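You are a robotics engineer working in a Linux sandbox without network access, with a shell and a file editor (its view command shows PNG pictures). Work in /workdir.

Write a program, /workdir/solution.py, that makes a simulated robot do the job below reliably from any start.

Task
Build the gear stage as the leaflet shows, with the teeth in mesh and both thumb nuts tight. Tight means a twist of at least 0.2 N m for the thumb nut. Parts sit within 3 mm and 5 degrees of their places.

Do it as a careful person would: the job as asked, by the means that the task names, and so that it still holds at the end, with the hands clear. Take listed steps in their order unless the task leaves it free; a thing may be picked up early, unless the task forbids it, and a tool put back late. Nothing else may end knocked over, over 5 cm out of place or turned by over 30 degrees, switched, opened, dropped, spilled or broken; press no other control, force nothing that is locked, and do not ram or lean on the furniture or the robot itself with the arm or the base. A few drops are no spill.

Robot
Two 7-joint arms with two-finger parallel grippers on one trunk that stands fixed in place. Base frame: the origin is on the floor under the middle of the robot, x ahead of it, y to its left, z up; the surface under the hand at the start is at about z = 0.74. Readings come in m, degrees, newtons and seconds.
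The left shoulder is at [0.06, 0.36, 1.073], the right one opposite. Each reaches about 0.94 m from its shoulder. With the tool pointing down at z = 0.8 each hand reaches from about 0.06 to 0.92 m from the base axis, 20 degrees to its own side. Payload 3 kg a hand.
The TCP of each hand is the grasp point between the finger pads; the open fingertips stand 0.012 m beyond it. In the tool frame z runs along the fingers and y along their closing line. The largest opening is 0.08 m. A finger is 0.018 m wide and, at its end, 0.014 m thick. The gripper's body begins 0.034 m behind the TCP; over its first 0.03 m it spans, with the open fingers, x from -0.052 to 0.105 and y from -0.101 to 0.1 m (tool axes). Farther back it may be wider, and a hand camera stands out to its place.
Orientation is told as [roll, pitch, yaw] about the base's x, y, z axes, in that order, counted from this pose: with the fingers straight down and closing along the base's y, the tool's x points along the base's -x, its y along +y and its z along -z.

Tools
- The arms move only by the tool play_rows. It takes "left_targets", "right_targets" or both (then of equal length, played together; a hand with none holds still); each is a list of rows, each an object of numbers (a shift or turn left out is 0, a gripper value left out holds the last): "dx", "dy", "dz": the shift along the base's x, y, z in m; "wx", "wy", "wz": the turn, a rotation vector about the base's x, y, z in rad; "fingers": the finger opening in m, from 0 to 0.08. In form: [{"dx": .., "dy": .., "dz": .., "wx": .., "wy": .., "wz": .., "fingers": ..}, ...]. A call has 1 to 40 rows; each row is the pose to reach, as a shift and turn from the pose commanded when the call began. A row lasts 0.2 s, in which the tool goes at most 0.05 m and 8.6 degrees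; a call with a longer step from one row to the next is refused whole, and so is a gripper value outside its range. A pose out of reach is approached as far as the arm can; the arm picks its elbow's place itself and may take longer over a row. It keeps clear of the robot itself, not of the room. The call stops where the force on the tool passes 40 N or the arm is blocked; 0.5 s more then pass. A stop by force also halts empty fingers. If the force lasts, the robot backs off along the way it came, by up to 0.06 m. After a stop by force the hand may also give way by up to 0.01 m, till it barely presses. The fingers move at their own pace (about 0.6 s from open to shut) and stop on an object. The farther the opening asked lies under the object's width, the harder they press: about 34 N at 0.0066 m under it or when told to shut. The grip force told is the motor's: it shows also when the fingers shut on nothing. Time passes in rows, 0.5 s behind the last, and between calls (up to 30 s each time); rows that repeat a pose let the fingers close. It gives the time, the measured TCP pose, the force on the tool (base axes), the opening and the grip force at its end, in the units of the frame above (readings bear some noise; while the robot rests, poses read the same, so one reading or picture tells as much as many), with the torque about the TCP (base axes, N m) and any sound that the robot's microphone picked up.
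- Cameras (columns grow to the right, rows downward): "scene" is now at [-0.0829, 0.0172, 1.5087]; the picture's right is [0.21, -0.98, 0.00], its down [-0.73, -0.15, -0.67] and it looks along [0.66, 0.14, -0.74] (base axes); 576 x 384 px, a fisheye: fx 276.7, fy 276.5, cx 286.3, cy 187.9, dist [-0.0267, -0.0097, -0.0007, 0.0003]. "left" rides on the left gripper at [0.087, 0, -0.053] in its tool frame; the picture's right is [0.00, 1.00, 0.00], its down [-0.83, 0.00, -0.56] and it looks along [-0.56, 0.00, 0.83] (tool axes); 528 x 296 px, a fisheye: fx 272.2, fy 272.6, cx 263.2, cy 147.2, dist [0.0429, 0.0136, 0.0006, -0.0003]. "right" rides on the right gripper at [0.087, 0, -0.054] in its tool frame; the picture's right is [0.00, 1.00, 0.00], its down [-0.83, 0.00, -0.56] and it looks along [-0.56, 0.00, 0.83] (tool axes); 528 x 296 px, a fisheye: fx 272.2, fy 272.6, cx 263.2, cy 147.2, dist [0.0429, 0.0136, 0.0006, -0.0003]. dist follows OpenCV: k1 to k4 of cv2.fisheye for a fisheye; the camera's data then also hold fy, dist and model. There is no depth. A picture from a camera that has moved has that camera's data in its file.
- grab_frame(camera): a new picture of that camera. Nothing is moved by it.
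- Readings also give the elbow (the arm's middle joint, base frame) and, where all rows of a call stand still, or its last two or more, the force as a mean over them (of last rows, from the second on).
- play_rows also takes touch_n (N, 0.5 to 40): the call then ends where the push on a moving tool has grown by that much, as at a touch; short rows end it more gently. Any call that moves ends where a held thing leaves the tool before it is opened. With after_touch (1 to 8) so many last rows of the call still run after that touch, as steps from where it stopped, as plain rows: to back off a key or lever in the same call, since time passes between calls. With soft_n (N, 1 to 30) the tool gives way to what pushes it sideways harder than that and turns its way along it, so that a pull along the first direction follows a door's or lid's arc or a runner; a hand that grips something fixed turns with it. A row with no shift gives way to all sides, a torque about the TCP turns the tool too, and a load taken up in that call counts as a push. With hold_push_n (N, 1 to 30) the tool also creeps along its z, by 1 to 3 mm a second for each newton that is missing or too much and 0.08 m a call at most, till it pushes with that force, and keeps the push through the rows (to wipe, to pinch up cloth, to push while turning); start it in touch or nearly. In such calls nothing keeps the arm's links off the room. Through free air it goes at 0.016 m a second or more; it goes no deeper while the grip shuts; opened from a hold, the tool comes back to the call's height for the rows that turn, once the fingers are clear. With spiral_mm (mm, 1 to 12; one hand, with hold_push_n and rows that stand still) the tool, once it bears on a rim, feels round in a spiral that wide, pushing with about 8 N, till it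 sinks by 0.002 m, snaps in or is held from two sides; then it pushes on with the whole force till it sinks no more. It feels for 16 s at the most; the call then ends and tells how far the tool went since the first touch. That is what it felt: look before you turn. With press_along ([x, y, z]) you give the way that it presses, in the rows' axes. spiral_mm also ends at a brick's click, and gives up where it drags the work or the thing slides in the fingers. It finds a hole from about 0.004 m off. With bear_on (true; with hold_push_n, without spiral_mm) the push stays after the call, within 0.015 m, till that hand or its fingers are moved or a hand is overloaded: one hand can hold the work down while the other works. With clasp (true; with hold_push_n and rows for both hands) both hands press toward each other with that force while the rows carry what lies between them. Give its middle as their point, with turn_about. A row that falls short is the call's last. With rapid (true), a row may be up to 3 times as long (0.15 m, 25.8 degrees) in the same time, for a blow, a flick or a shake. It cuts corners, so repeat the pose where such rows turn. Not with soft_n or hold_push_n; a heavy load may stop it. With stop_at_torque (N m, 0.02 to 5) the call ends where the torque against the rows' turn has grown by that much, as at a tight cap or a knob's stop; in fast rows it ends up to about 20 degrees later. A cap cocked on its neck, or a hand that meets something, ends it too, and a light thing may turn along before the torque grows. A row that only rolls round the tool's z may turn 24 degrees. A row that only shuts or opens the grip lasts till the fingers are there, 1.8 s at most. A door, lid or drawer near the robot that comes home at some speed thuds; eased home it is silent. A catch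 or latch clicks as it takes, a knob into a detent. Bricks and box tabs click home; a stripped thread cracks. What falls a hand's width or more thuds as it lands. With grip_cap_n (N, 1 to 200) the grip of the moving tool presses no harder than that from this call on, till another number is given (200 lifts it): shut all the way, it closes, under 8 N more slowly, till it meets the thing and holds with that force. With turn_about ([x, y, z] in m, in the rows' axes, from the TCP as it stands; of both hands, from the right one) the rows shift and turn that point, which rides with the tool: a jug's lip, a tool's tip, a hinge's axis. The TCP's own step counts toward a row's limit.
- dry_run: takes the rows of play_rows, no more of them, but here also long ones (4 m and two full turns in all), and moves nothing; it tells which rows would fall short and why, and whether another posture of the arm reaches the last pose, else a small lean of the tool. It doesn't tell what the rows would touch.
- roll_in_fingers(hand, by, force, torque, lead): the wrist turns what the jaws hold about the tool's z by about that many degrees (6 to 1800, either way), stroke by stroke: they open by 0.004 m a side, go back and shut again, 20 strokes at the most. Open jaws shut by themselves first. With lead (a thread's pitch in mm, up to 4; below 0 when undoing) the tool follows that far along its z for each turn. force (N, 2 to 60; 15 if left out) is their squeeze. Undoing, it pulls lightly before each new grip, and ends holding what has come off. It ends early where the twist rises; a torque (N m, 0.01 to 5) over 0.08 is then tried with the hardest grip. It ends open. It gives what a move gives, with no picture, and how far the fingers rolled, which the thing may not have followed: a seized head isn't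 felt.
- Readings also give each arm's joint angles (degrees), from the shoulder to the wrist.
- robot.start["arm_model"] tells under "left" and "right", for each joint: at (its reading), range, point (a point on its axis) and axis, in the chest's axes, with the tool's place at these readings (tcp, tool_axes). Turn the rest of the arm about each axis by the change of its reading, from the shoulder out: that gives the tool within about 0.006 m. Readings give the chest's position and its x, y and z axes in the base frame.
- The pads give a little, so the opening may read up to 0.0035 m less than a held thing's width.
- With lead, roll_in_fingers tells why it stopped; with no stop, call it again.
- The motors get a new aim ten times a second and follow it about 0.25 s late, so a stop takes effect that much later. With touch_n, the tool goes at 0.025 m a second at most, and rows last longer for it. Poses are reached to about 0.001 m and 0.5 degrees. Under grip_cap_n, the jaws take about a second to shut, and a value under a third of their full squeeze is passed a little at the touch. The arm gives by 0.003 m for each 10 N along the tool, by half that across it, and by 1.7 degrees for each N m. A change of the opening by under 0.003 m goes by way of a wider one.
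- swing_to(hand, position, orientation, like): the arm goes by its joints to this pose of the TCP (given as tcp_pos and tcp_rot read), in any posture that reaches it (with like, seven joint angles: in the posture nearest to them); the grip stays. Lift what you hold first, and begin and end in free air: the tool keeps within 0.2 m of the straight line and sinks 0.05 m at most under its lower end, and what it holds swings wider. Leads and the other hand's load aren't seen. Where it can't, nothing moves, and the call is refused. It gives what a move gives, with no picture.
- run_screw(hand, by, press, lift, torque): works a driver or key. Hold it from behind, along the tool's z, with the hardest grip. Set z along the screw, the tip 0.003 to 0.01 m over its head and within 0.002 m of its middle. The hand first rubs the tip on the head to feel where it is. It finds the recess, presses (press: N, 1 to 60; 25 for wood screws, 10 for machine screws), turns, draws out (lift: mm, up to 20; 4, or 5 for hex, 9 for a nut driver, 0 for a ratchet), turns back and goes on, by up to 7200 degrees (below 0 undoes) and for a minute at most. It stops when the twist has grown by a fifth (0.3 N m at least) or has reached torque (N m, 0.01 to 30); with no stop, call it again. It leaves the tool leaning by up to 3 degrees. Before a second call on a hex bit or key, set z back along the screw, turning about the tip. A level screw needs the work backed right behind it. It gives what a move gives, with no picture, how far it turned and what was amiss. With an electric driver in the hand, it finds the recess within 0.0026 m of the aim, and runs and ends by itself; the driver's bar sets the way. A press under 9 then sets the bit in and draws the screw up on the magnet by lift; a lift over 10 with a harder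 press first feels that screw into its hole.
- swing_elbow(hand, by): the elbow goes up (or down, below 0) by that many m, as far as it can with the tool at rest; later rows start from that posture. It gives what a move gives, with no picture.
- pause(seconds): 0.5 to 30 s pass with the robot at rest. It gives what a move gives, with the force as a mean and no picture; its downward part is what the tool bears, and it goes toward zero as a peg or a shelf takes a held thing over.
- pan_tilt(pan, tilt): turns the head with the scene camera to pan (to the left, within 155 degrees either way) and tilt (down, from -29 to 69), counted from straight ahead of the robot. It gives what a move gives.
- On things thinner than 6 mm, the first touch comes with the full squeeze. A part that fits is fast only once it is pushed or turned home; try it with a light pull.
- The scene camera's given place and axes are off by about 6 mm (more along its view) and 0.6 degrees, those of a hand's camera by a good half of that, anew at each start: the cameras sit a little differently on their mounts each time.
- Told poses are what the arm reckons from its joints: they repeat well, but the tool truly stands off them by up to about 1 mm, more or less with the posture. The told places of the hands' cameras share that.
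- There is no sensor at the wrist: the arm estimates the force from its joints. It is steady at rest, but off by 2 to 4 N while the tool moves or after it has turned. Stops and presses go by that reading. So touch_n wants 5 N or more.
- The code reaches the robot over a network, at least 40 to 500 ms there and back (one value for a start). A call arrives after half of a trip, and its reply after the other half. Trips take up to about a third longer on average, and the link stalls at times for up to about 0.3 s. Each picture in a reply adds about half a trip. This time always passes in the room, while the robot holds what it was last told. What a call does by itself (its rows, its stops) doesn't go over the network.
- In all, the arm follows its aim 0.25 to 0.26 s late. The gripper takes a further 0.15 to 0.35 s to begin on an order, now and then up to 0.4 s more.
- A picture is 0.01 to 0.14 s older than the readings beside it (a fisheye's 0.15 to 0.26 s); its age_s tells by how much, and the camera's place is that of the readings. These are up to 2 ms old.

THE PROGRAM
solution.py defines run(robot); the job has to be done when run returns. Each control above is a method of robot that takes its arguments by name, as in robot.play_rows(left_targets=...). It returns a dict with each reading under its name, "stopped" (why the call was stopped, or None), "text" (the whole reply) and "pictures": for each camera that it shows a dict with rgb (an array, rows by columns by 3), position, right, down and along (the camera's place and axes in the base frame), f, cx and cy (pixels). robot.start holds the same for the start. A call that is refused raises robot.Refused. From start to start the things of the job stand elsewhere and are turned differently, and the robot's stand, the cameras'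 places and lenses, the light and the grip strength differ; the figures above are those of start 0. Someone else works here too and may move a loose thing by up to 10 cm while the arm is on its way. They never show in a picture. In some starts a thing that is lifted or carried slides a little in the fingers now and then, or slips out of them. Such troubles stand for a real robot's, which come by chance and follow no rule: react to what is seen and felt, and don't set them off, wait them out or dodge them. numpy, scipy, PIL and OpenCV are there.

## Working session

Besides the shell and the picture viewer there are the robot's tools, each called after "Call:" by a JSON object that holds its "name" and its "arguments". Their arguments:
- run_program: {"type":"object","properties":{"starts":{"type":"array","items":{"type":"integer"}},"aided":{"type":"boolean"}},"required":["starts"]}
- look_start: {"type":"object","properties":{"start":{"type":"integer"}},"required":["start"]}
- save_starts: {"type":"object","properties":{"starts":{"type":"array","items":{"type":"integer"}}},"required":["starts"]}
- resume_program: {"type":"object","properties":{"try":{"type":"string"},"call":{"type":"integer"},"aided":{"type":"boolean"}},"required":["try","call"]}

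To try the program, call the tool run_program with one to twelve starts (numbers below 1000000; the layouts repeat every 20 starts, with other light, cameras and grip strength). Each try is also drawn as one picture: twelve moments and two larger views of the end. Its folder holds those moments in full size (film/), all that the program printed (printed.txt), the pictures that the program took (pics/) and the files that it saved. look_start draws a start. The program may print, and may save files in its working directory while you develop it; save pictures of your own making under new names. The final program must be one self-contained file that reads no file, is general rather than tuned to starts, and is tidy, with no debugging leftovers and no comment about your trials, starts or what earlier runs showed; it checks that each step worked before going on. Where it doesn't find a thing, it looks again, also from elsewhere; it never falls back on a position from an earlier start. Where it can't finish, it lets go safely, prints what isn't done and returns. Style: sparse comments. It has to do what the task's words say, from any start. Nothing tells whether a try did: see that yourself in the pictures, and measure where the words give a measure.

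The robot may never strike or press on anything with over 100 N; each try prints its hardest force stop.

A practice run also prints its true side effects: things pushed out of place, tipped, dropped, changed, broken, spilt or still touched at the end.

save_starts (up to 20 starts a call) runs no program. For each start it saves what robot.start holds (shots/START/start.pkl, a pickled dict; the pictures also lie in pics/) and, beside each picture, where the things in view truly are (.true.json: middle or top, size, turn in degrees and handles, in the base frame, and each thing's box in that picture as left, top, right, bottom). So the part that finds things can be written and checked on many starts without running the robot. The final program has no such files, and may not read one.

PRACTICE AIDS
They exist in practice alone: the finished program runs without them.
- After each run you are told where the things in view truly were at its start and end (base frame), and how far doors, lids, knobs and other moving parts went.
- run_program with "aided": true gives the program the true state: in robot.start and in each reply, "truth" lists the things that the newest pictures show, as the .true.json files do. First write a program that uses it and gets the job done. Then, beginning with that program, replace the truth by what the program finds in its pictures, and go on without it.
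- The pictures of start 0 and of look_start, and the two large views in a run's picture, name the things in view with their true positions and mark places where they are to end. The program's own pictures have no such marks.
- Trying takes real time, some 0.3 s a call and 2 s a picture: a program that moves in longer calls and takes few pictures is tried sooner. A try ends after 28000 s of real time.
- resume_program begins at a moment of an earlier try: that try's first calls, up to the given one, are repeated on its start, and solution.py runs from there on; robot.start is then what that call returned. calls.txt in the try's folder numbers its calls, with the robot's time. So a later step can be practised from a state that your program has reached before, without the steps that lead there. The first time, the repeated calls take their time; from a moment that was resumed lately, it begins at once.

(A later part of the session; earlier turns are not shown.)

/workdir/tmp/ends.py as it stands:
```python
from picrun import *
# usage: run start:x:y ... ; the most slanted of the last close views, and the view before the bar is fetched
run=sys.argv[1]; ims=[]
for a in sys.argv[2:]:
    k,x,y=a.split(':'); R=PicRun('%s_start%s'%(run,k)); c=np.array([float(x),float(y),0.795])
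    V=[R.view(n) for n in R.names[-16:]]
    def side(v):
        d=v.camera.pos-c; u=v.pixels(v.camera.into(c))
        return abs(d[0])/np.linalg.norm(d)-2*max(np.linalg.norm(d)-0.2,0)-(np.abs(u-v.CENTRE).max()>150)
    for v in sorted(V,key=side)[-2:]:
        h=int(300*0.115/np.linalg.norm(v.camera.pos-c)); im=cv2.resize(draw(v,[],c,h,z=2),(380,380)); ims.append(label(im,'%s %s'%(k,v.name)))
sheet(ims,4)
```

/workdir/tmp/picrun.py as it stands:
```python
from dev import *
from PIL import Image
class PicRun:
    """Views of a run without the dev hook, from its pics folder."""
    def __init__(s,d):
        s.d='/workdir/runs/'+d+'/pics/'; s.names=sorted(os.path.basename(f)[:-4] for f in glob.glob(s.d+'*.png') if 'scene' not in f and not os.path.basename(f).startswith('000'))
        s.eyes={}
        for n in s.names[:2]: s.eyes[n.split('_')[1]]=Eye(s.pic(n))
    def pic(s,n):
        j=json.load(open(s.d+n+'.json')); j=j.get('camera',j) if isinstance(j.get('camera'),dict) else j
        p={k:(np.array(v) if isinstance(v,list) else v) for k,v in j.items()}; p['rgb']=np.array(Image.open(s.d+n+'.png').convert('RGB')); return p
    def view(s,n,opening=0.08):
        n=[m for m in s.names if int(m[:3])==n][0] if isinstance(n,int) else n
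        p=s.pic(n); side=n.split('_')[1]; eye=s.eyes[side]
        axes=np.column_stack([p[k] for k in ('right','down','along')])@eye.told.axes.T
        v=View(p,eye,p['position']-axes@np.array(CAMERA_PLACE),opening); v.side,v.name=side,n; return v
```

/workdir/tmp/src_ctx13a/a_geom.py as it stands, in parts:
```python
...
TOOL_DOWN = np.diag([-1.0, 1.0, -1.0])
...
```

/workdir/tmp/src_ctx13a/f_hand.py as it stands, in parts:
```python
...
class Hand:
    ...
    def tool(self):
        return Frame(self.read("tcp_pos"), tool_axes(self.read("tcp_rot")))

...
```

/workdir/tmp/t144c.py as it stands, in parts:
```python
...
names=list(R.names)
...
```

View /workdir/tmp/a.png

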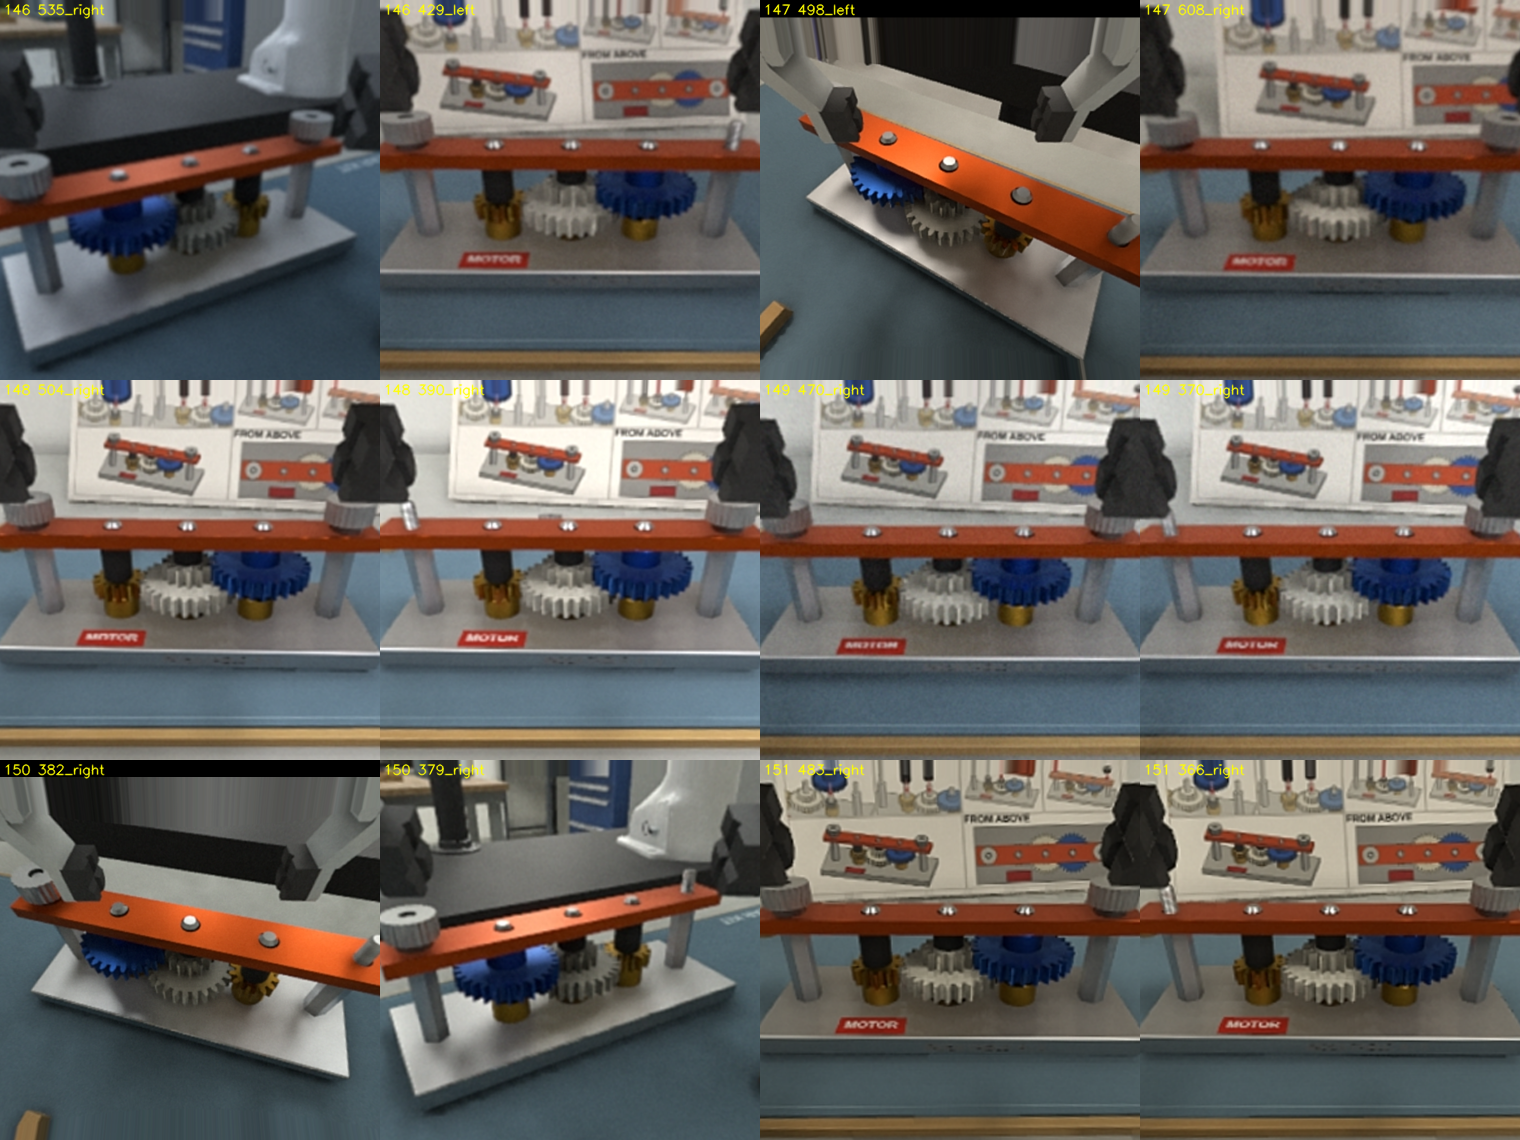

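Call:
{"name": "run_program", "arguments": {"starts": [152,153,154,155,156,157]}}

```text
start 152: the program ran to its end; ended at 766 s after 480 calls; force stops 0; side effects: none; picture: runs/051_start152/film.png
truly, at the start (base frame, m): axle pin middle [0.54, 0.19, 0.778], turned -90.0 degrees; axle pin middle [0.54, 0.24, 0.778], turned -90.0 degrees; axle pin middle [0.54, 0.29, 0.778], turned -90.0 degrees; brass pinion middle [0.325, -0.041, 0.754], turned -9.0 degrees; double gear middle [0.375, 0.227, 0.759], turned 148.0 degrees; output gear middle [0.527, -0.298, 0.759], turned -17.0 degrees; short spacer middle [0.406, -0.354, 0.745], turned 38.0 degrees; short spacer middle [0.275, -0.221, 0.745], turned 168.0 degrees; long spacer middle [0.505, 0.209, 0.76], turned 15.0 degrees; bridge bar middle [0.535, 0.02, 0.765], turned -90.0 degrees; thumb nut middle [0.304, -0.118, 0.75], turned 53.0 degrees; thumb nut middle [0.532, -0.173, 0.757], turned -156.0 degrees; gear plate middle [0.405, 0.02, 0.79], turned -90.0 degrees; gear kit board middle [0.455, 0.02, 0.754], turned -90.0 degrees; gear stage leaflet middle [0.772, -0.032, 0.873], turned -84.0 degrees
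truly, at the end (base frame, m): axle pin middle [0.405, 0.063, 0.792], turned -106.0 degrees; axle pin middle [0.404, 0.021, 0.792], turned -120.0 degrees; axle pin middle [0.403, -0.021, 0.792], turned -90.0 degrees; brass pinion middle [0.405, 0.063, 0.782], turned -38.0 degrees; double gear middle [0.404, 0.021, 0.787], turned 139.0 degrees; output gear middle [0.403, -0.021, 0.798], turned 12.0 degrees; long spacer middle [0.405, 0.063, 0.798], turned 44.0 degrees; bridge bar middle [0.404, 0.021, 0.814], turned -91.0 degrees; thumb nut middle [0.402, -0.067, 0.826], turned 37.0 degrees; thumb nut middle [0.406, 0.109, 0.826], turned 179.0 degrees
short spacer: the short spacer is not in the fingers
A nut is tight, at 0.26 N m.
A nut is tight, at 0.35 N m.
The gear stage is built.

start 153: the program ran to its end; ended at 766 s after 439 calls; force stops 0; side effects: none; picture: runs/051_start153/film.png
truly, at the start (base frame, m): axle pin middle [0.64, 0.09, 0.778], turned -90.0 degrees; axle pin middle [0.64, 0.14, 0.778], turned -90.0 degrees; axle pin middle [0.64, 0.19, 0.778], turned -90.0 degrees; brass pinion middle [0.649, 0.247, 0.751], turned -179.0 degrees; double gear middle [0.484, 0.25, 0.757], turned -62.0 degrees; output gear middle [0.549, -0.474, 0.75], turned -113.0 degrees; short spacer middle [0.594, -0.202, 0.754], turned 166.0 degrees; short spacer middle [0.434, -0.082, 0.754], turned 179.0 degrees; long spacer middle [0.388, -0.095, 0.751], turned -14.0 degrees; bridge bar middle [0.635, -0.08, 0.765], turned -90.0 degrees; thumb nut middle [0.688, -0.375, 0.757], turned 170.0 degrees; thumb nut middle [0.524, -0.265, 0.757], turned -123.0 degrees; gear plate middle [0.505, -0.08, 0.79], turned -90.0 degrees; gear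 kit board middle [0.555, -0.08, 0.754], turned -90.0 degrees
truly, at the end (base frame, m): axle pin middle [0.505, -0.037, 0.792], turned -91.0 degrees; axle pin middle [0.505, -0.08, 0.792], turned -121.0 degrees; axle pin middle [0.504, -0.122, 0.792], turned -85.0 degrees; brass pinion middle [0.505, -0.037, 0.782], turned 148.0 degrees; double gear middle [0.505, -0.079, 0.787], turned -93.0 degrees; output gear middle [0.504, -0.122, 0.798], turned -90.0 degrees; short spacer middle [0.505, -0.079, 0.803], turned -175.0 degrees; short spacer middle [0.504, -0.122, 0.782], turned 159.0 degrees; long spacer middle [0.505, -0.037, 0.798], turned -90.0 degrees; bridge bar middle [0.505, -0.079, 0.814], turned -91.0 degrees; thumb nut middle [0.506, 0.008, 0.826], turned 151.0 degrees; thumb nut middle [0.504, -0.168, 0.826], turned -145.0 degrees
A nut is tight, at 0.23 N m.
A nut is tight, at 0.23 N m.
The gear stage is built.

start 154: the program ran to its end; ended at 724 s after 433 calls; force stops 0; side effects: none; picture: runs/051_start154/film.png
truly, at the start (base frame, m): axle pin middle [0.54, 0.14, 0.778], turned -90.0 degrees; axle pin middle [0.54, 0.19, 0.778], turned -90.0 degrees; axle pin middle [0.54, 0.24, 0.778], turned -90.0 degrees; brass pinion middle [0.464, -0.205, 0.754], turned 115.0 degrees; double gear middle [0.298, 0.089, 0.756], turned 118.0 degrees; output gear middle [0.442, -0.369, 0.756], turned -46.0 degrees; short spacer middle [0.317, -0.185, 0.754], turned 66.0 degrees; short spacer middle [0.587, -0.128, 0.754], turned -44.0 degrees; long spacer middle [0.419, 0.322, 0.751], turned -85.0 degrees; bridge bar middle [0.535, -0.03, 0.765], turned -90.0 degrees; thumb nut middle [0.591, -0.328, 0.757], turned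 125.0 degrees; thumb nut middle [0.316, -0.014, 0.757], turned 28.0 degrees; gear plate middle [0.405, -0.03, 0.79], turned -90.0 degrees; gear kit board middle [0.455, -0.03, 0.754], turned -90.0 degrees; gear stage leaflet middle [0.777, 0.014, 0.873], turned -106.0 degrees
truly, at the end (base frame, m): axle pin middle [0.405, 0.012, 0.792], turned -91.0 degrees; axle pin middle [0.404, -0.03, 0.792], turned -122.0 degrees; axle pin middle [0.403, -0.072, 0.792], turned -91.0 degrees; brass pinion middle [0.405, 0.013, 0.782], turned 89.0 degrees; double gear middle [0.404, -0.03, 0.787], turned 179.0 degrees; output gear middle [0.403, -0.072, 0.798], turned -59.0 degrees; long spacer middle [0.404, 0.012, 0.798], turned -98.0 degrees; bridge bar middle [0.403, -0.03, 0.814], turned -91.0 degrees; thumb nut middle [0.402, -0.118, 0.826], turned 105.0 degrees; thumb nut middle [0.405, 0.058, 0.826], turned 5.0 degrees
A nut is tight, at 0.24 N m.
A nut is tight, at 0.24 N m.
The gear stage is built.

start 155: the program ran to its end; ended at 961 s after 509 calls; force stops 0; side effects: none; picture: runs/051_start155/film.png
truly, at the start (base frame, m): axle pin middle [0.54, 0.09, 0.778], turned -90.0 degrees; axle pin middle [0.54, 0.14, 0.778], turned -90.0 degrees; axle pin middle [0.54, 0.19, 0.778], turned -90.0 degrees; brass pinion middle [0.504, -0.163, 0.754], turned 110.0 degrees; double gear middle [0.709, 0.231, 0.75], turned 153.0 degrees; output gear middle [0.3, -0.257, 0.756], turned -16.0 degrees; short spacer middle [0.611, -0.32, 0.748], turned 86.0 degrees; short spacer middle [0.618, -0.148, 0.745], turned -152.0 degrees; long spacer middle [0.306, -0.08, 0.751], turned -7.0 degrees; bridge bar middle [0.535, -0.08, 0.765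], turned -90.0 degrees; thumb nut middle [0.38, -0.399, 0.757], turned -126.0 degrees; thumb nut middle [0.581, -0.415, 0.753], turned 17.0 degrees; gear kit board middle [0.455, -0.08, 0.754], turned -90.0 degrees; gear plate middle [0.405, -0.08, 0.79], turned -90.0 degrees; gear stage leaflet middle [0.774, -0.121, 0.873], turned -91.0 degrees
truly, at the end (base frame, m): axle pin middle [0.405, -0.038, 0.792], turned -90.0 degrees; axle pin middle [0.404, -0.08, 0.792], turned -121.0 degrees; axle pin middle [0.404, -0.122, 0.792], turned -90.0 degrees; brass pinion middle [0.405, -0.038, 0.782], turned 154.0 degrees; double gear middle [0.404, -0.08, 0.787], turned 108.0 degrees; output gear middle [0.405, -0.122, 0.798], turned 44.0 degrees; short spacer middle [0.404, -0.08, 0.803], turned 157.0 degrees; long spacer middle [0.405, -0.038, 0.798], turned 127.0 degrees; bridge bar middle [0.404, -0.079, 0.814], turned -91.0 degrees; thumb nut middle [0.404, -0.168, 0.826], turned -148.0 degrees; thumb nut middle [0.405, 0.008, 0.826], turned -111.0 degrees
double gear: the double gear is not in the fingers
A nut is tight, at 0.32 N m.
A nut is tight, at 0.25 N m.
The gear stage is built.

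start 156: the program ran to its end; ended at 854 s after 460 calls; force stops 0; side effects: none; picture: runs/051_start156/film.png
truly, at the start (base frame, m): axle pin middle [0.64, 0.29, 0.778], turned -90.0 degrees; axle pin middle [0.64, 0.34, 0.778], turned -90.0 degrees; axle pin middle [0.64, 0.39, 0.778], turned -90.0 degrees; brass pinion middle [0.431, 0.039, 0.754], turned -71.0 degrees; double gear middle [0.411, 0.425, 0.759], turned -155.0 degrees; output gear middle [0.407, 0.133, 0.758], turned -68.0 degrees; short spacer middle [0.423, -0.213, 0.745], turned -80.0 degrees; short spacer middle [0.649, -0.237, 0.745], turned 173.0 degrees; long spacer middle [0.393, 0.356, 0.751], turned -41.0 degrees; bridge bar middle [0.635, 0.12, 0.765], turned -90.0 degrees; thumb nut middle [0.423, -0.074, 0.757], turned -32.0 degrees; thumb nut middle [0.483, -0.208, 0.752], turned 99.0 degrees; gear plate middle [0.505, 0.12, 0.79], turned -90.0 degrees; gear kit board middle [0.555, 0.12, 0.754], turned -90.0 degrees; gear stage leaflet middle [0.874, 0.088, 0.873], turned -79.0 degrees
truly, at the end (base frame, m): axle pin middle [0.505, 0.162, 0.792], turned -90.0 degrees; axle pin middle [0.504, 0.12, 0.792], turned -60.0 degrees; axle pin middle [0.504, 0.078, 0.792], turned -91.0 degrees; brass pinion middle [0.505, 0.162, 0.782], turned -112.0 degrees; double gear middle [0.504, 0.12, 0.787], turned 9.0 degrees; output gear middle [0.504, 0.077, 0.798], turned -127.0 degrees; long spacer middle [0.505, 0.162, 0.798], turned -11.0 degrees; bridge bar middle [0.504, 0.12, 0.814], turned -91.0 degrees; thumb nut middle [0.503, 0.032, 0.826], turned -57.0 degrees; thumb nut middle [0.505, 0.208, 0.826], turned 78.0 degrees
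A nut is tight, at 0.23 N m.
A nut is tight, at 0.36 N m.
The gear stage is built.

start 157: the program ran to its end; ended at 775 s after 491 calls; force stops 1, the hardest at 40 N; side effects: none; picture: runs/051_start157/film.png
truly, at the start (base frame, m): axle pin middle [0.59, 0.19, 0.778], turned -90.0 degrees; axle pin middle [0.59, 0.24, 0.778], turned -90.0 degrees; axle pin middle [0.59, 0.29, 0.778], turned -90.0 degrees; brass pinion middle [0.573, 0.387, 0.745], turned 37.0 degrees; double gear middle [0.506, 0.276, 0.759], turned 60.0 degrees; output gear middle [0.615, -0.288, 0.759], turned 85.0 degrees; short spacer middle [0.326, -0.125, 0.745], turned -105.0 degrees; short spacer middle [0.631, 0.148, 0.754], turned -85.0 degrees; long spacer middle [0.659, 0.312, 0.751], turned -147.0 degrees; bridge bar middle [0.585, 0.02, 0.765], turned -90.0 degrees; thumb nut middle [0.466, -0.191, 0.757], turned -36.0 degrees; thumb nut middle [0.539, -0.06, 0.757], turned -65.0 degrees; gear plate middle [0.455, 0.02, 0.79], turned -90.0 degrees; gear kit board middle [0.505, 0.02, 0.754], turned -90.0 degrees; gear stage leaflet middle [0.819, -0.068, 0.873], turned -103.0 degrees
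truly, at the end (base frame, m): axle pin middle [0.454, 0.062, 0.792], turned -75.0 degrees; axle pin middle [0.454, 0.02, 0.792], turned -149.0 degrees; axle pin middle [0.454, -0.023, 0.792], turned -93.0 degrees; brass pinion middle [0.454, 0.062, 0.782], turned 18.0 degrees; double gear middle [0.454, 0.02, 0.787], turned 75.0 degrees; output gear middle [0.454, -0.022, 0.798], turned 96.0 degrees; long spacer middle [0.454, 0.062, 0.798], turned 168.0 degrees; bridge bar middle [0.454, 0.02, 0.814], turned -91.0 degrees; thumb nut middle [0.454, 0.108, 0.826], turned -59.0 degrees; thumb nut middle [0.454, -0.068, 0.826], turned -86.0 degrees
output gear: the output gear is not in the fingers
A nut is tight, at 0.37 N m.
A nut is tight, at 0.26 N m.
The gear stage is built.
```

```bash
cd /workdir && export PYTHONPATH=$PYTHONPATH:.:tmp; python3 tmp/ends.py 051 152:.405:.02 153:.505:-.08 154:.405:-.03 155:.405:-.08 156:.505:.12 157:.455:.02; cmp solution.py tmp/final_v3.py && cmp solution.py runs/051_start157/solution.py && echo same
```

```text
same
```

View /workdir/tmp/a.png

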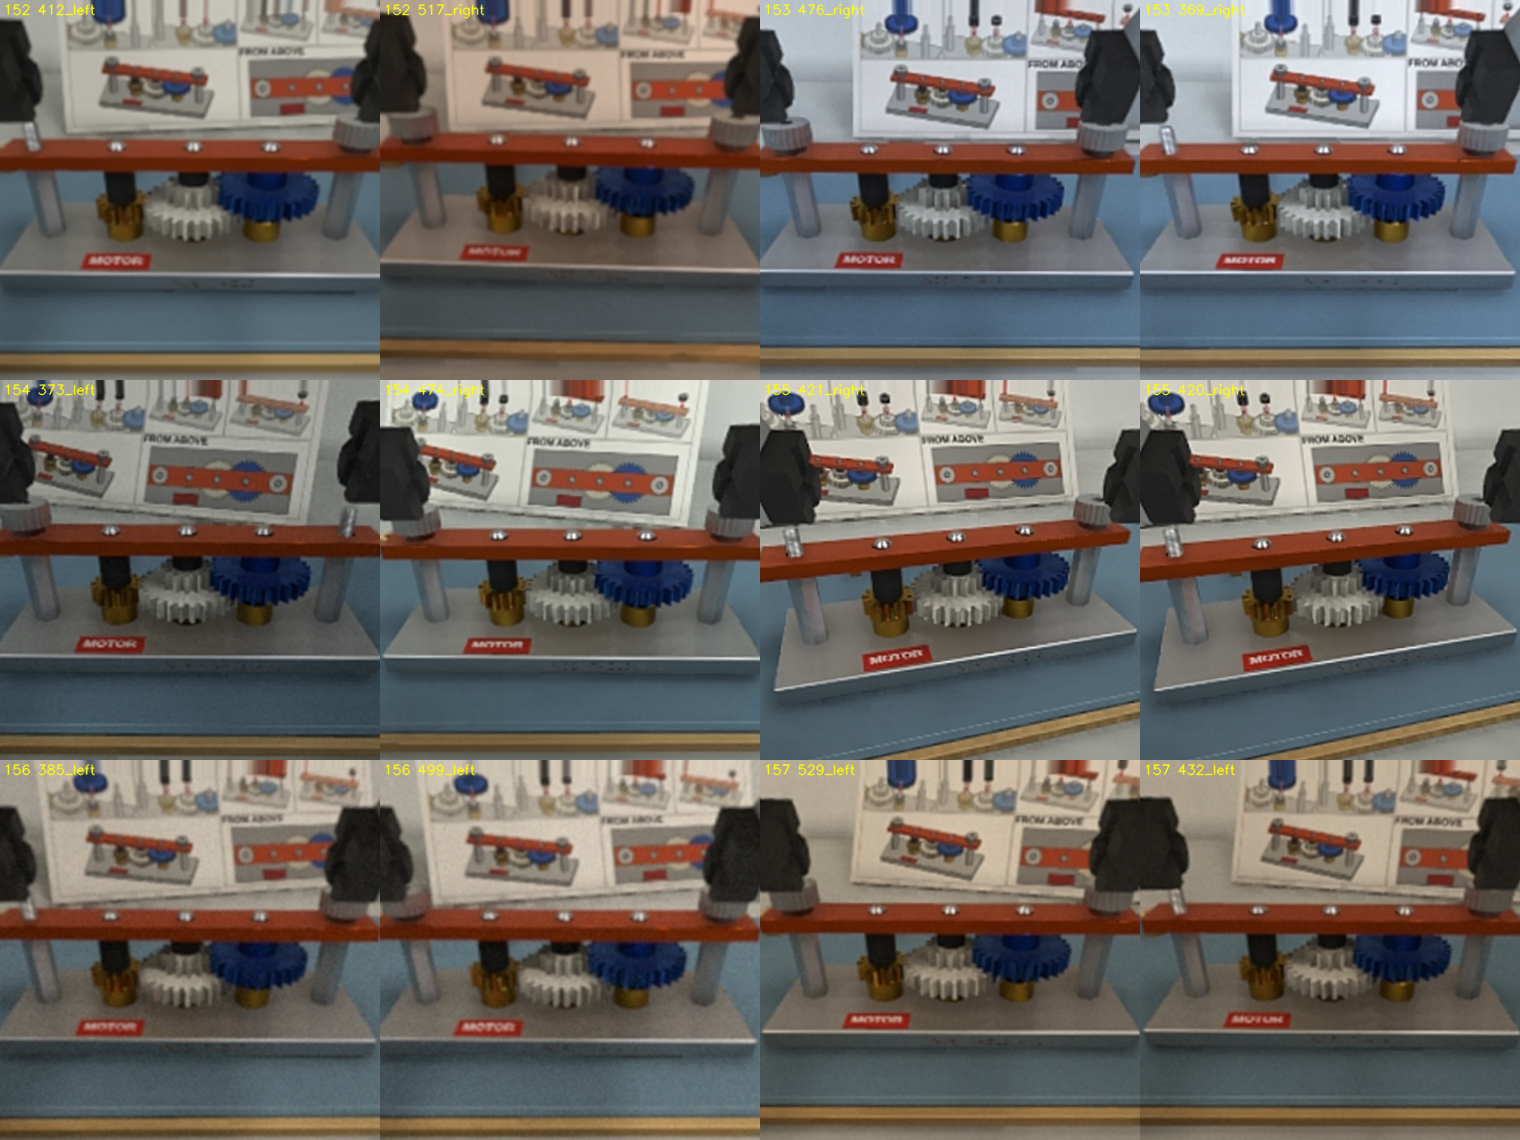

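Call:
{"name": "run_program", "arguments": {"starts": [158,159,160,161]}}

```text
start 158: the program ran to its end; ended at 831 s after 459 calls; force stops 0; side effects: none; picture: runs/052_start158/film.png
truly, at the start (base frame, m): axle pin middle [0.64, 0.19, 0.778], turned -90.0 degrees; axle pin middle [0.64, 0.24, 0.778], turned -90.0 degrees; axle pin middle [0.64, 0.29, 0.778], turned -90.0 degrees; brass pinion middle [0.671, 0.095, 0.754], turned 127.0 degrees; double gear middle [0.411, 0.298, 0.759], turned 47.0 degrees; output gear middle [0.477, -0.267, 0.759], turned -117.0 degrees; short spacer middle [0.387, -0.15, 0.745], turned 59.0 degrees; short spacer middle [0.404, 0.021, 0.745], turned 70.0 degrees; long spacer middle [0.437, 0.13, 0.76], turned 146.0 degrees; bridge bar middle [0.635, 0.02, 0.765], turned -90.0 degrees; thumb nut middle [0.582, 0.122, 0.757], turned 8.0 degrees; thumb nut middle [0.64, -0.245, 0.757], turned -158.0 degrees; gear plate middle [0.505, 0.02, 0.79], turned -90.0 degrees; gear kit board middle [0.555, 0.02, 0.754], turned -90.0 degrees; gear stage leaflet middle [0.85, -0.089, 0.873], turned -91.0 degrees
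truly, at the end (base frame, m): axle pin middle [0.505, 0.061, 0.792], turned -106.0 degrees; axle pin middle [0.504, 0.019, 0.792], turned -121.0 degrees; axle pin middle [0.504, -0.023, 0.792], turned -91.0 degrees; brass pinion middle [0.505, 0.062, 0.782], turned 54.0 degrees; double gear middle [0.504, 0.02, 0.787], turned 15.0 degrees; output gear middle [0.504, -0.023, 0.798], turned -104.0 degrees; long spacer middle [0.505, 0.062, 0.798], turned 175.0 degrees; bridge bar middle [0.504, 0.02, 0.814], turned -91.0 degrees; thumb nut middle [0.505, 0.107, 0.826], turned -12.0 degrees; thumb nut middle [0.503, -0.069, 0.826], turned -179.0 degrees
A nut is tight, at 0.26 N m.
A nut is tight, at 0.31 N m.
The gear stage is built.

start 159: the program ran to its end; ended at 785 s after 446 calls; force stops 0; side effects: none; picture: runs/052_start159/film.png
truly, at the start (base frame, m): axle pin middle [0.69, 0.04, 0.778], turned -90.0 degrees; axle pin middle [0.69, 0.09, 0.778], turned -90.0 degrees; axle pin middle [0.69, 0.14, 0.778], turned -90.0 degrees; brass pinion middle [0.476, -0.039, 0.754], turned -89.0 degrees; double gear middle [0.539, 0.197, 0.758], turned 37.0 degrees; output gear middle [0.652, -0.443, 0.759], turned 3.0 degrees; short spacer middle [0.765, -0.346, 0.745], turned -104.0 degrees; short spacer middle [0.657, -0.367, 0.754], turned -86.0 degrees; long spacer middle [0.468, 0.106, 0.76], turned -141.0 degrees; bridge bar middle [0.685, -0.13, 0.765], turned -90.0 degrees; thumb nut middle [0.633, -0.262, 0.757], turned 132.0 degrees; thumb nut middle [0.432, -0.252, 0.748], turned 178.0 degrees; gear plate middle [0.555, -0.13, 0.79], turned -90.0 degrees; gear kit board middle [0.605, -0.13, 0.754], turned -90.0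 degrees
truly, at the end (base frame, m): axle pin middle [0.555, -0.087, 0.792], turned -92.0 degrees; axle pin middle [0.554, -0.13, 0.792], turned -121.0 degrees; axle pin middle [0.553, -0.172, 0.792], turned -91.0 degrees; brass pinion middle [0.555, -0.087, 0.782], turned -75.0 degrees; double gear middle [0.554, -0.13, 0.787], turned 69.0 degrees; output gear middle [0.553, -0.172, 0.798], turned 33.0 degrees; short spacer middle [0.554, -0.13, 0.803], turned -90.0 degrees; short spacer middle [0.553, -0.172, 0.782], turned -84.0 degrees; long spacer middle [0.555, -0.088, 0.798], turned -158.0 degrees; bridge bar middle [0.555, -0.129, 0.814], turned -92.0 degrees; thumb nut middle [0.556, -0.042, 0.826], turned 107.0 degrees; thumb nut middle [0.552, -0.218, 0.826], turned 154.0 degrees
A nut is tight, at 0.35 N m.
A nut is tight, at 0.35 N m.
The gear stage is built.

start 160: the program ran to its end; ended at 895 s after 577 calls; force stops 0; side effects: none; picture: runs/052_start160/film.png
truly, at the start (base frame, m): axle pin middle [0.54, 0.14, 0.778], turned -90.0 degrees; axle pin middle [0.54, 0.19, 0.778], turned -90.0 degrees; axle pin middle [0.54, 0.24, 0.778], turned -90.0 degrees; brass pinion middle [0.351, 0.28, 0.754], turned 139.0 degrees; double gear middle [0.421, 0.201, 0.759], turned 89.0 degrees; output gear middle [0.307, -0.209, 0.758], turned -9.0 degrees; short spacer middle [0.282, -0.028, 0.745], turned 114.0 degrees; short spacer middle [0.613, -0.109, 0.745], turned -48.0 degrees; long spacer middle [0.506, 0.152, 0.76], turned -91.0 degrees; bridge bar middle [0.535, -0.03, 0.765], turned -90.0 degrees; thumb nut middle [0.545, -0.168, 0.757], turned 46.0 degrees; thumb nut middle [0.46, -0.336, 0.757], turned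 81.0 degrees; gear stage leaflet middle [0.737, -0.018, 0.873], turned -90.0 degrees; gear kit board middle [0.455, -0.03, 0.754], turned -90.0 degrees; gear plate middle [0.405, -0.03, 0.79], turned -90.0 degrees
truly, at the end (base frame, m): axle pin middle [0.405, 0.012, 0.792], turned -113.0 degrees; axle pin middle [0.405, -0.03, 0.792], turned -84.0 degrees; axle pin middle [0.404, -0.073, 0.792], turned -106.0 degrees; brass pinion middle [0.405, 0.012, 0.782], turned -177.0 degrees; double gear middle [0.405, -0.03, 0.787], turned 95.0 degrees; output gear middle [0.405, -0.073, 0.798], turned -67.0 degrees; long spacer middle [0.406, 0.012, 0.798], turned -63.0 degrees; bridge bar middle [0.404, -0.031, 0.814], turned -91.0 degrees; thumb nut middle [0.404, -0.118, 0.826], turned -144.0 degrees; thumb nut middle [0.406, 0.058, 0.826], turned 57.0 degrees
pin: the pin is not in the fingers
short spacer: the fingers met something on their way down
double gear: the double gear is not in the fingers
nut: it found no way there; nothing moved
A nut is tight, at 0.33 N m.
A nut is tight, at 0.23 N m.
The gear stage is built.

start 161: the program ran to its end; ended at 864 s after 505 calls; force stops 0; side effects: none; picture: runs/052_start161/film.png
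truly, at the start (base frame, m): axle pin middle [0.54, 0.09, 0.778], turned -90.0 degrees; axle pin middle [0.54, 0.14, 0.778], turned -90.0 degrees; axle pin middle [0.54, 0.19, 0.778], turned -90.0 degrees; brass pinion middle [0.581, -0.124, 0.754], turned 164.0 degrees; double gear middle [0.528, 0.335, 0.75], turned 57.0 degrees; output gear middle [0.311, -0.374, 0.759], turned 25.0 degrees; short spacer middle [0.644, -0.318, 0.745], turned -13.0 degrees; short spacer middle [0.543, 0.055, 0.754], turned 39.0 degrees; long spacer middle [0.446, 0.083, 0.76], turned -54.0 degrees; bridge bar middle [0.535, -0.08, 0.765], turned -90.0 degrees; thumb nut middle [0.54, -0.221, 0.757], turned -173.0 degrees; thumb nut middle [0.281, -0.128, 0.748], turned -47.0 degrees; gear stage leaflet middle [0.739, -0.045, 0.873], turned -87.0 degrees; gear kit board middle [0.455, -0.08, 0.754], turned -90.0 degrees; gear plate middle [0.405, -0.08, 0.79], turned -90.0 degrees
truly, at the end (base frame, m): axle pin middle [0.405, -0.036, 0.792], turned -91.0 degrees; axle pin middle [0.405, -0.079, 0.792], turned -121.0 degrees; axle pin middle [0.405, -0.121, 0.792], turned -91.0 degrees; brass pinion middle [0.406, -0.037, 0.782], turned 100.0 degrees; double gear middle [0.405, -0.079, 0.787], turned 72.0 degrees; output gear middle [0.405, -0.121, 0.798], turned 9.0 degrees; long spacer middle [0.406, -0.037, 0.798], turned -55.0 degrees; bridge bar middle [0.406, -0.079, 0.814], turned -91.0 degrees; thumb nut middle [0.406, 0.009, 0.826], turned 154.0 degrees; thumb nut middle [0.404, -0.167, 0.826], turned -70.0 degrees
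output gear: the way was not free (out of reach)
bar: the bar is not in the fingers
A nut is tight, at 0.25 N m.
A nut is tight, at 0.53 N m.
The gear stage is built.
```

Call:
{"name": "run_program", "arguments": {"starts": [162,163,164,165]}}

```text
start 162: the program ran to its end; ended at 1110 s after 579 calls; force stops 0; side effects: none; picture: runs/053_start162/film.png
truly, at the start (base frame, m): axle pin middle [0.69, 0.19, 0.778], turned -90.0 degrees; axle pin middle [0.69, 0.24, 0.778], turned -90.0 degrees; axle pin middle [0.69, 0.29, 0.778], turned -90.0 degrees; brass pinion middle [0.748, -0.056, 0.753], turned -104.0 degrees; double gear middle [0.612, 0.286, 0.759], turned 33.0 degrees; output gear middle [0.482, -0.211, 0.759], turned -40.0 degrees; short spacer middle [0.62, -0.291, 0.754], turned 81.0 degrees; short spacer middle [0.468, -0.005, 0.754], turned -24.0 degrees; long spacer middle [0.735, 0.336, 0.76], turned -17.0 degrees; bridge bar middle [0.685, 0.02, 0.765], turned -90.0 degrees; thumb nut middle [0.741, -0.179, 0.757], turned 175.0 degrees; thumb nut middle [0.456, -0.093, 0.752], turned -95.0 degrees; gear plate middle [0.555, 0.02, 0.79], turned -90.0 degrees; gear kit board middle [0.605, 0.02, 0.754], turned -90.0 degrees; gear stage leaflet middle [0.913, 0.087, 0.873], turned -79.0 degrees
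truly, at the end (base frame, m): axle pin middle [0.555, 0.062, 0.792], turned -126.0 degrees; axle pin middle [0.555, 0.019, 0.792], turned -106.0 degrees; axle pin middle [0.554, -0.023, 0.792], turned -91.0 degrees; brass pinion middle [0.555, 0.062, 0.782], turned -75.0 degrees; double gear middle [0.555, 0.019, 0.787], turned 6.0 degrees; output gear middle [0.554, -0.023, 0.798], turned -25.0 degrees; long spacer middle [0.555, 0.062, 0.798], turned -45.0 degrees; bridge bar middle [0.555, 0.019, 0.814], turned -91.0 degrees; thumb nut middle [0.555, 0.107, 0.826], turned 156.0 degrees; thumb nut middle [0.554, -0.069, 0.826], turned -126.0 degrees
pin: the pin is not in the fingers
short spacer: the short spacer is not in the fingers
nut: the nut is not in the fingers
A nut is tight, at 0.27 N m.
A nut is tight, at 0.26 N m.
The gear stage is built.

start 163: the program ran to its end; ended at 683 s after 401 calls; force stops 0; side effects: none; picture: runs/053_start163/film.png
truly, at the start (base frame, m): axle pin middle [0.59, 0.04, 0.778], turned -90.0 degrees; axle pin middle [0.59, 0.09, 0.778], turned -90.0 degrees; axle pin middle [0.59, 0.14, 0.778], turned -90.0 degrees; brass pinion middle [0.538, -0.07, 0.754], turned 70.0 degrees; double gear middle [0.555, 0.214, 0.755], turned 137.0 degrees; output gear middle [0.575, -0.314, 0.759], turned 100.0 degrees; short spacer middle [0.635, -0.319, 0.754], turned -40.0 degrees; short spacer middle [0.397, -0.405, 0.754], turned 159.0 degrees; long spacer middle [0.366, -0.088, 0.76], turned -170.0 degrees; bridge bar middle [0.585, -0.13, 0.765], turned -90.0 degrees; thumb nut middle [0.332, -0.22, 0.748], turned 153.0 degrees; thumb nut middle [0.655, -0.119, 0.75], turned 172.0 degrees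; gear plate middle [0.455, -0.13, 0.79], turned -90.0 degrees; gear kit board middle [0.505, -0.13, 0.754], turned -90.0 degrees; gear stage leaflet middle [0.799, -0.175, 0.873], turned -87.0 degrees
truly, at the end (base frame, m): axle pin middle [0.455, -0.088, 0.792], turned -90.0 degrees; axle pin middle [0.455, -0.13, 0.792], turned -72.0 degrees; axle pin middle [0.59, 0.14, 0.778], turned -90.0 degrees; brass pinion middle [0.538, -0.07, 0.754], turned 70.0 degrees; double gear middle [0.555, 0.212, 0.756], turned 138.0 degrees; output gear middle [0.575, -0.314, 0.759], turned 100.0 degrees; short spacer middle [0.635, -0.319, 0.754], turned -40.0 degrees; short spacer middle [0.397, -0.405, 0.754], turned 159.0 degrees; long spacer middle [0.366, -0.088, 0.76], turned -170.0 degrees; bridge bar middle [0.585, -0.13, 0.765], turned -90.0 degrees; thumb nut middle [0.332, -0.22, 0.748], turned 153.0 degrees; thumb nut middle [0.655, -0.119, 0.75], turned 172.0 degrees
pin: the pin is not in the fingers
pin: the pin is not in the fingers
pin: the left hand cannot get at it where it lies
pin: the pin is not in the fingers
pin: the pin is not in the fingers
pin: the pin is not in the fingers
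pin: the pin is not in the fingers
pin: the pin is not in the fingers
pin: the pin is not in the fingers
pin: the pin is not in the fingers
pin: the pin is not in the fingers
pin: the pin is not in the fingers
pin: the pin is not in the fingers
pin: the pin is not in the fingers
Stopped: the pin would not go in its place. Not in place: pin, pinion, short spacer, double gear, output gear, long spacer, short spacer, bar, nut, nut.

start 164: the program ran to its end; ended at 1111 s after 637 calls; force stops 0; side effects: none; picture: runs/053_start164/film.png
truly, at the start (base frame, m): axle pin middle [0.54, 0.09, 0.778], turned -90.0 degrees; axle pin middle [0.54, 0.14, 0.778], turned -90.0 degrees; axle pin middle [0.54, 0.19, 0.778], turned -90.0 degrees; brass pinion middle [0.432, -0.242, 0.754], turned -80.0 degrees; double gear middle [0.448, 0.25, 0.757], turned 164.0 degrees; output gear middle [0.48, -0.418, 0.756], turned -19.0 degrees; short spacer middle [0.285, -0.128, 0.745], turned 63.0 degrees; short spacer middle [0.492, -0.181, 0.754], turned 102.0 degrees; long spacer middle [0.627, 0.183, 0.751], turned 68.0 degrees; bridge bar middle [0.535, -0.08, 0.765], turned -90.0 degrees; thumb nut middle [0.327, -0.177, 0.757], turned -179.0 degrees; thumb nut middle [0.572, -0.22, 0.757], turned -7.0 degrees; gear stage leaflet middle [0.725, -0.203, 0.873], turned -88.0 degrees; gear plate middle [0.405, -0.08, 0.79], turned -90.0 degrees; gear kit board middle [0.455, -0.08, 0.754], turned -90.0 degrees
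truly, at the end (base frame, m): axle pin middle [0.406, -0.038, 0.792], turned -91.0 degrees; axle pin middle [0.405, -0.122, 0.792], turned -86.0 degrees; axle pin middle [0.406, -0.08, 0.792], turned -110.0 degrees; brass pinion middle [0.406, -0.038, 0.782], turned -32.0 degrees; double gear middle [0.406, -0.08, 0.787], turned -159.0 degrees; output gear middle [0.405, -0.122, 0.798], turned -18.0 degrees; long spacer middle [0.407, -0.037, 0.798], turned 52.0 degrees; bridge bar middle [0.406, -0.081, 0.814], turned -91.0 degrees; thumb nut middle [0.404, -0.168, 0.826], turned 157.0 degrees; thumb nut middle [0.407, 0.008, 0.826], turned -31.0 degrees
pin: the pin is not in the fingers
the way was not free (out of reach)
the way was not free (out of reach)
output gear: the output gear is not in the fingers
A nut is tight, at 0.25 N m.
A nut is tight, at 0.29 N m.
The gear stage is built.

start 165: the program ran to its end; ended at 743 s after 472 calls; force stops 1, the hardest at 40 N; side effects: none; picture: runs/053_start165/film.png
truly, at the start (base frame, m): axle pin middle [0.54, 0.19, 0.778], turned -90.0 degrees; axle pin middle [0.54, 0.24, 0.778], turned -90.0 degrees; axle pin middle [0.54, 0.29, 0.778], turned -90.0 degrees; brass pinion middle [0.691, 0.282, 0.745], turned 111.0 degrees; double gear middle [0.42, 0.305, 0.759], turned -116.0 degrees; output gear middle [0.577, -0.291, 0.759], turned -151.0 degrees; short spacer middle [0.482, -0.127, 0.754], turned -135.0 degrees; short spacer middle [0.489, 0.158, 0.754], turned 113.0 degrees; long spacer middle [0.33, 0.31, 0.76], turned -99.0 degrees; bridge bar middle [0.535, 0.02, 0.765], turned -90.0 degrees; thumb nut middle [0.322, -0.189, 0.757], turned 77.0 degrees; thumb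 nut middle [0.568, -0.138, 0.757], turned 127.0 degrees; gear stage leaflet middle [0.758, 0.014, 0.873], turned -78.0 degrees; gear kit board middle [0.455, 0.02, 0.754], turned -90.0 degrees; gear plate middle [0.405, 0.02, 0.79], turned -90.0 degrees
truly, at the end (base frame, m): axle pin middle [0.404, 0.062, 0.792], turned -104.0 degrees; axle pin middle [0.404, 0.02, 0.792], turned -120.0 degrees; axle pin middle [0.404, -0.022, 0.792], turned -89.0 degrees; brass pinion middle [0.404, 0.062, 0.782], turned 127.0 degrees; double gear middle [0.404, 0.019, 0.787], turned -97.0 degrees; output gear middle [0.404, -0.022, 0.798], turned -163.0 degrees; long spacer middle [0.404, 0.062, 0.798], turned -128.0 degrees; bridge bar middle [0.405, 0.02, 0.814], turned -90.0 degrees; thumb nut middle [0.404, -0.068, 0.826], turned 58.0 degrees; thumb nut middle [0.404, 0.108, 0.826], turned 109.0 degrees
A nut is tight, at 0.28 N m.
A nut is tight, at 0.29 N m.
The gear stage is built.
```

```bash
cd /workdir && export PYTHONPATH=$PYTHONPATH:.:tmp; cat > tmp/t163.py <<'E'
from picrun import *
R=PicRun('053_start163')
T={int(l.split()[0]):l.split()[1] for l in open('runs/053_start163/calls.txt')}
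for n in R.names[28:]:
    v=R.view(n); c=v.camera; 
    ray=v.tool.axes@np.array([0,0,1.]); 
    print(n,np.round(v.tool.pos,3).tolist(),'yaw %.0f'%Rotation.from_matrix(v.tool.axes@TOOL_DOWN).as_euler('xyz',degrees=True)[2], end=' | ')
E
python3 tmp/t163.py | cut -c1-7000; cat tmp/t144c.py
```

```text
106_left [0.451, -0.128, 0.854] yaw -15 | 110_left [0.456, -0.126, 0.853] yaw -120 | 112_left [0.457, -0.131, 0.854] yaw 150 | 115_left [0.593, 0.09, 0.867] yaw 165 | 118_left [0.59, 0.095, 0.868] yaw -105 | 130_left [0.461, -0.103, 0.935] yaw -105 | 134_left [0.347, -0.13, 0.936] yaw 0 | 137_left [0.427, -0.129, 0.943] yaw -0 | 141_left [0.474, -0.11, 0.942] yaw -135 | 143_left [0.456, -0.127, 0.854] yaw -135 | 145_left [0.452, -0.127, 0.853] yaw -45 | 149_left [0.451, -0.132, 0.854] yaw 45 | 151_left [0.485, -0.088, 0.88] yaw -0 | 154_left [0.472, -0.085, 0.859] yaw -90 | 159_right [0.427, -0.131, 0.943] yaw 0 | 162_right [0.474, -0.15, 0.943] yaw 135 | 165_right [0.457, -0.133, 0.854] yaw 135 | 167_right [0.452, -0.133, 0.854] yaw 45 | 169_right [0.452, -0.128, 0.854] yaw -45 | 171_right [0.469, -0.089, 0.859] yaw -15 | 174_right [0.471, -0.094, 0.859] yaw 75 | 184_right [0.489, -0.124, 0.859] yaw 30 | 187_right [0.494, -0.125, 0.86] yaw 120 | 196_right [0.444, -0.128, 0.844] yaw -15 | 202_right [0.444, -0.129, 0.885] yaw -15 | 204_right [0.585, 0.141, 0.869] yaw -15 | 207_right [0.588, 0.137, 0.869] yaw 75 | 213_left [0.561, 0.141, 0.934] yaw 0 | 216_left [0.608, 0.161, 0.935] yaw -135 | 219_left [0.614, 0.196, 0.842] yaw -135 | 222_left [0.609, 0.195, 0.841] yaw -45 | 231_left [0.606, 0.198, 0.844] yaw -15 | 234_left [0.61, 0.199, 0.843] yaw -105 | 243_left [0.609, 0.249, 0.84] yaw -90 | 246_left [0.606, 0.245, 0.84] yaw 0 | 249_left [0.613, 0.244, 0.84] yaw -180 | 252_left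 [0.609, 0.241, 0.84] yaw 90 | 255_left [0.595, 0.221, 0.935] yaw 60 | 258_left [0.569, 0.285, 0.93] yaw -45 | 261_left [0.601, 0.192, 0.844] yaw -45 | 264_left [0.601, 0.188, 0.845] yaw 45 | 268_left [0.606, 0.192, 0.845] yaw -135 | 270_left [0.607, 0.188, 0.845] yaw 150 | 274_left [0.631, 0.19, 0.935] yaw -180 | 276_left [0.589, 0.244, 0.931] yaw -75 | 278_left [0.585, 0.231, 0.835] yaw -75 | 280_left [0.582, 0.227, 0.836] yaw 15 | 284_left [0.588, 0.229, 0.836] yaw -165 | 287_left [0.642, 0.324, 0.86] yaw -120 | 290_left [0.599, 0.252, 0.935] yaw -120 | 292_left [0.558, 0.221, 0.935] yaw 15 | 295_left [0.601, 0.193, 0.843] yaw 15 | 298_left [0.603, 0.198, 0.843] yaw -75 | 301_left [0.607, 0.196, 0.844] yaw -165 | 304_left [0.66, 0.292, 0.868] yaw -120 | 312_left [0.613, 0.196, 0.841] yaw -0 | 314_left [0.616, 0.199, 0.84] yaw -90 | 323_left [0.599, 0.197, 0.843] yaw -15 | 326_left [0.604, 0.199, 0.843] yaw -105 | 335_left [0.599, 0.196, 0.842] yaw -15 | 338_left [0.604, 0.199, 0.842] yaw -105 | 351_left [0.602, 0.193, 0.843] yaw 60 | 353_left [0.602, 0.199, 0.843] yaw -60 | 355_left [0.607, 0.198, 0.843] yaw -150 | 370_right [0.56, 0.194, 0.854] yaw -0 | 373_right [0.61, 0.143, 0.854] yaw 90 | 383_right [0.589, 0.182, 0.858] yaw 180 | 385_right [0.613, 0.143, 0.843] yaw 105 | 388_right [0.568, 0.162, 0.842] yaw 30 | 397_right [0.6, 0.182, 0.858] yaw 180 | 400_right [0.614, 0.142, 0.842] yaw 90 | 403_right [0.574, 0.172, 0.842] yaw 15 | 406_right [0.516, 0.238, 0.87] yaw -30 | 416_right [0.586, 0.187, 0.858] yaw 180 | 418_right [0.611, 0.148, 0.842] yaw 105 | 421_right [0.566, 0.167, 0.843] yaw 30 | 431_right [0.598, 0.178, 0.858] yaw -165 | 433_right [0.611, 0.141, 0.842] yaw 90 | 436_right [0.572, 0.172, 0.842] yaw 15 | 
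from picrun import *
R=PicRun('045_start144'); c=np.array([0.59,0.186,0.754])
def show(tag,P): print(tag,[(p.kind,'%.2f'%p.score,np.round((p.frame.pos-c)*1e3,1).tolist(),'lean %.0f'%lean_of(p.frame.axis)) for p in P],flush=True)
names=list(R.names)
Hand.go=lambda s,*a,**k: True
Hand.look=lambda s: R.view(names.pop(0))
Crew.look_at=lambda s,*a,**k: R.view(names.pop(0))
def use(s,hand): s.hand=hand; s.bench.plate=s.plates[hand]
Crew.use=use
F=Builder(Stub(144)); F.take_stock(); show('stock',F.bench.loose); print(names[0])
F.bench.built=[('pin',s) for s in STEPS[0][1][:2]]
for p in [p for p in F.bench.loose if p.kind=='pin'][:2]: F.forget(p)
while int(names[0][:3])<134: names.pop(0)
hint=[p for p in F.bench.loose if p.kind=='pin'][0]
p=F.inspect(hint); print(p,names[0]); F.bench.refuted.append(hint); F.look_around('pin',hint.frame.pos); show('pins',[p for p in F.hints if p.kind=='pin'])
for _ in range(4):
    hint=[p for p in F.hints if p.kind=='pin'][0]; print(names[0],end=' '); p=F.inspect(hint); show('',[p])
    g=choose_grasp(F.hand,F.bench,p); print('   ',g and (np.round(g.pose[0],4).tolist(),g.pose[1]))
show('loose',F.bench.loose)
```

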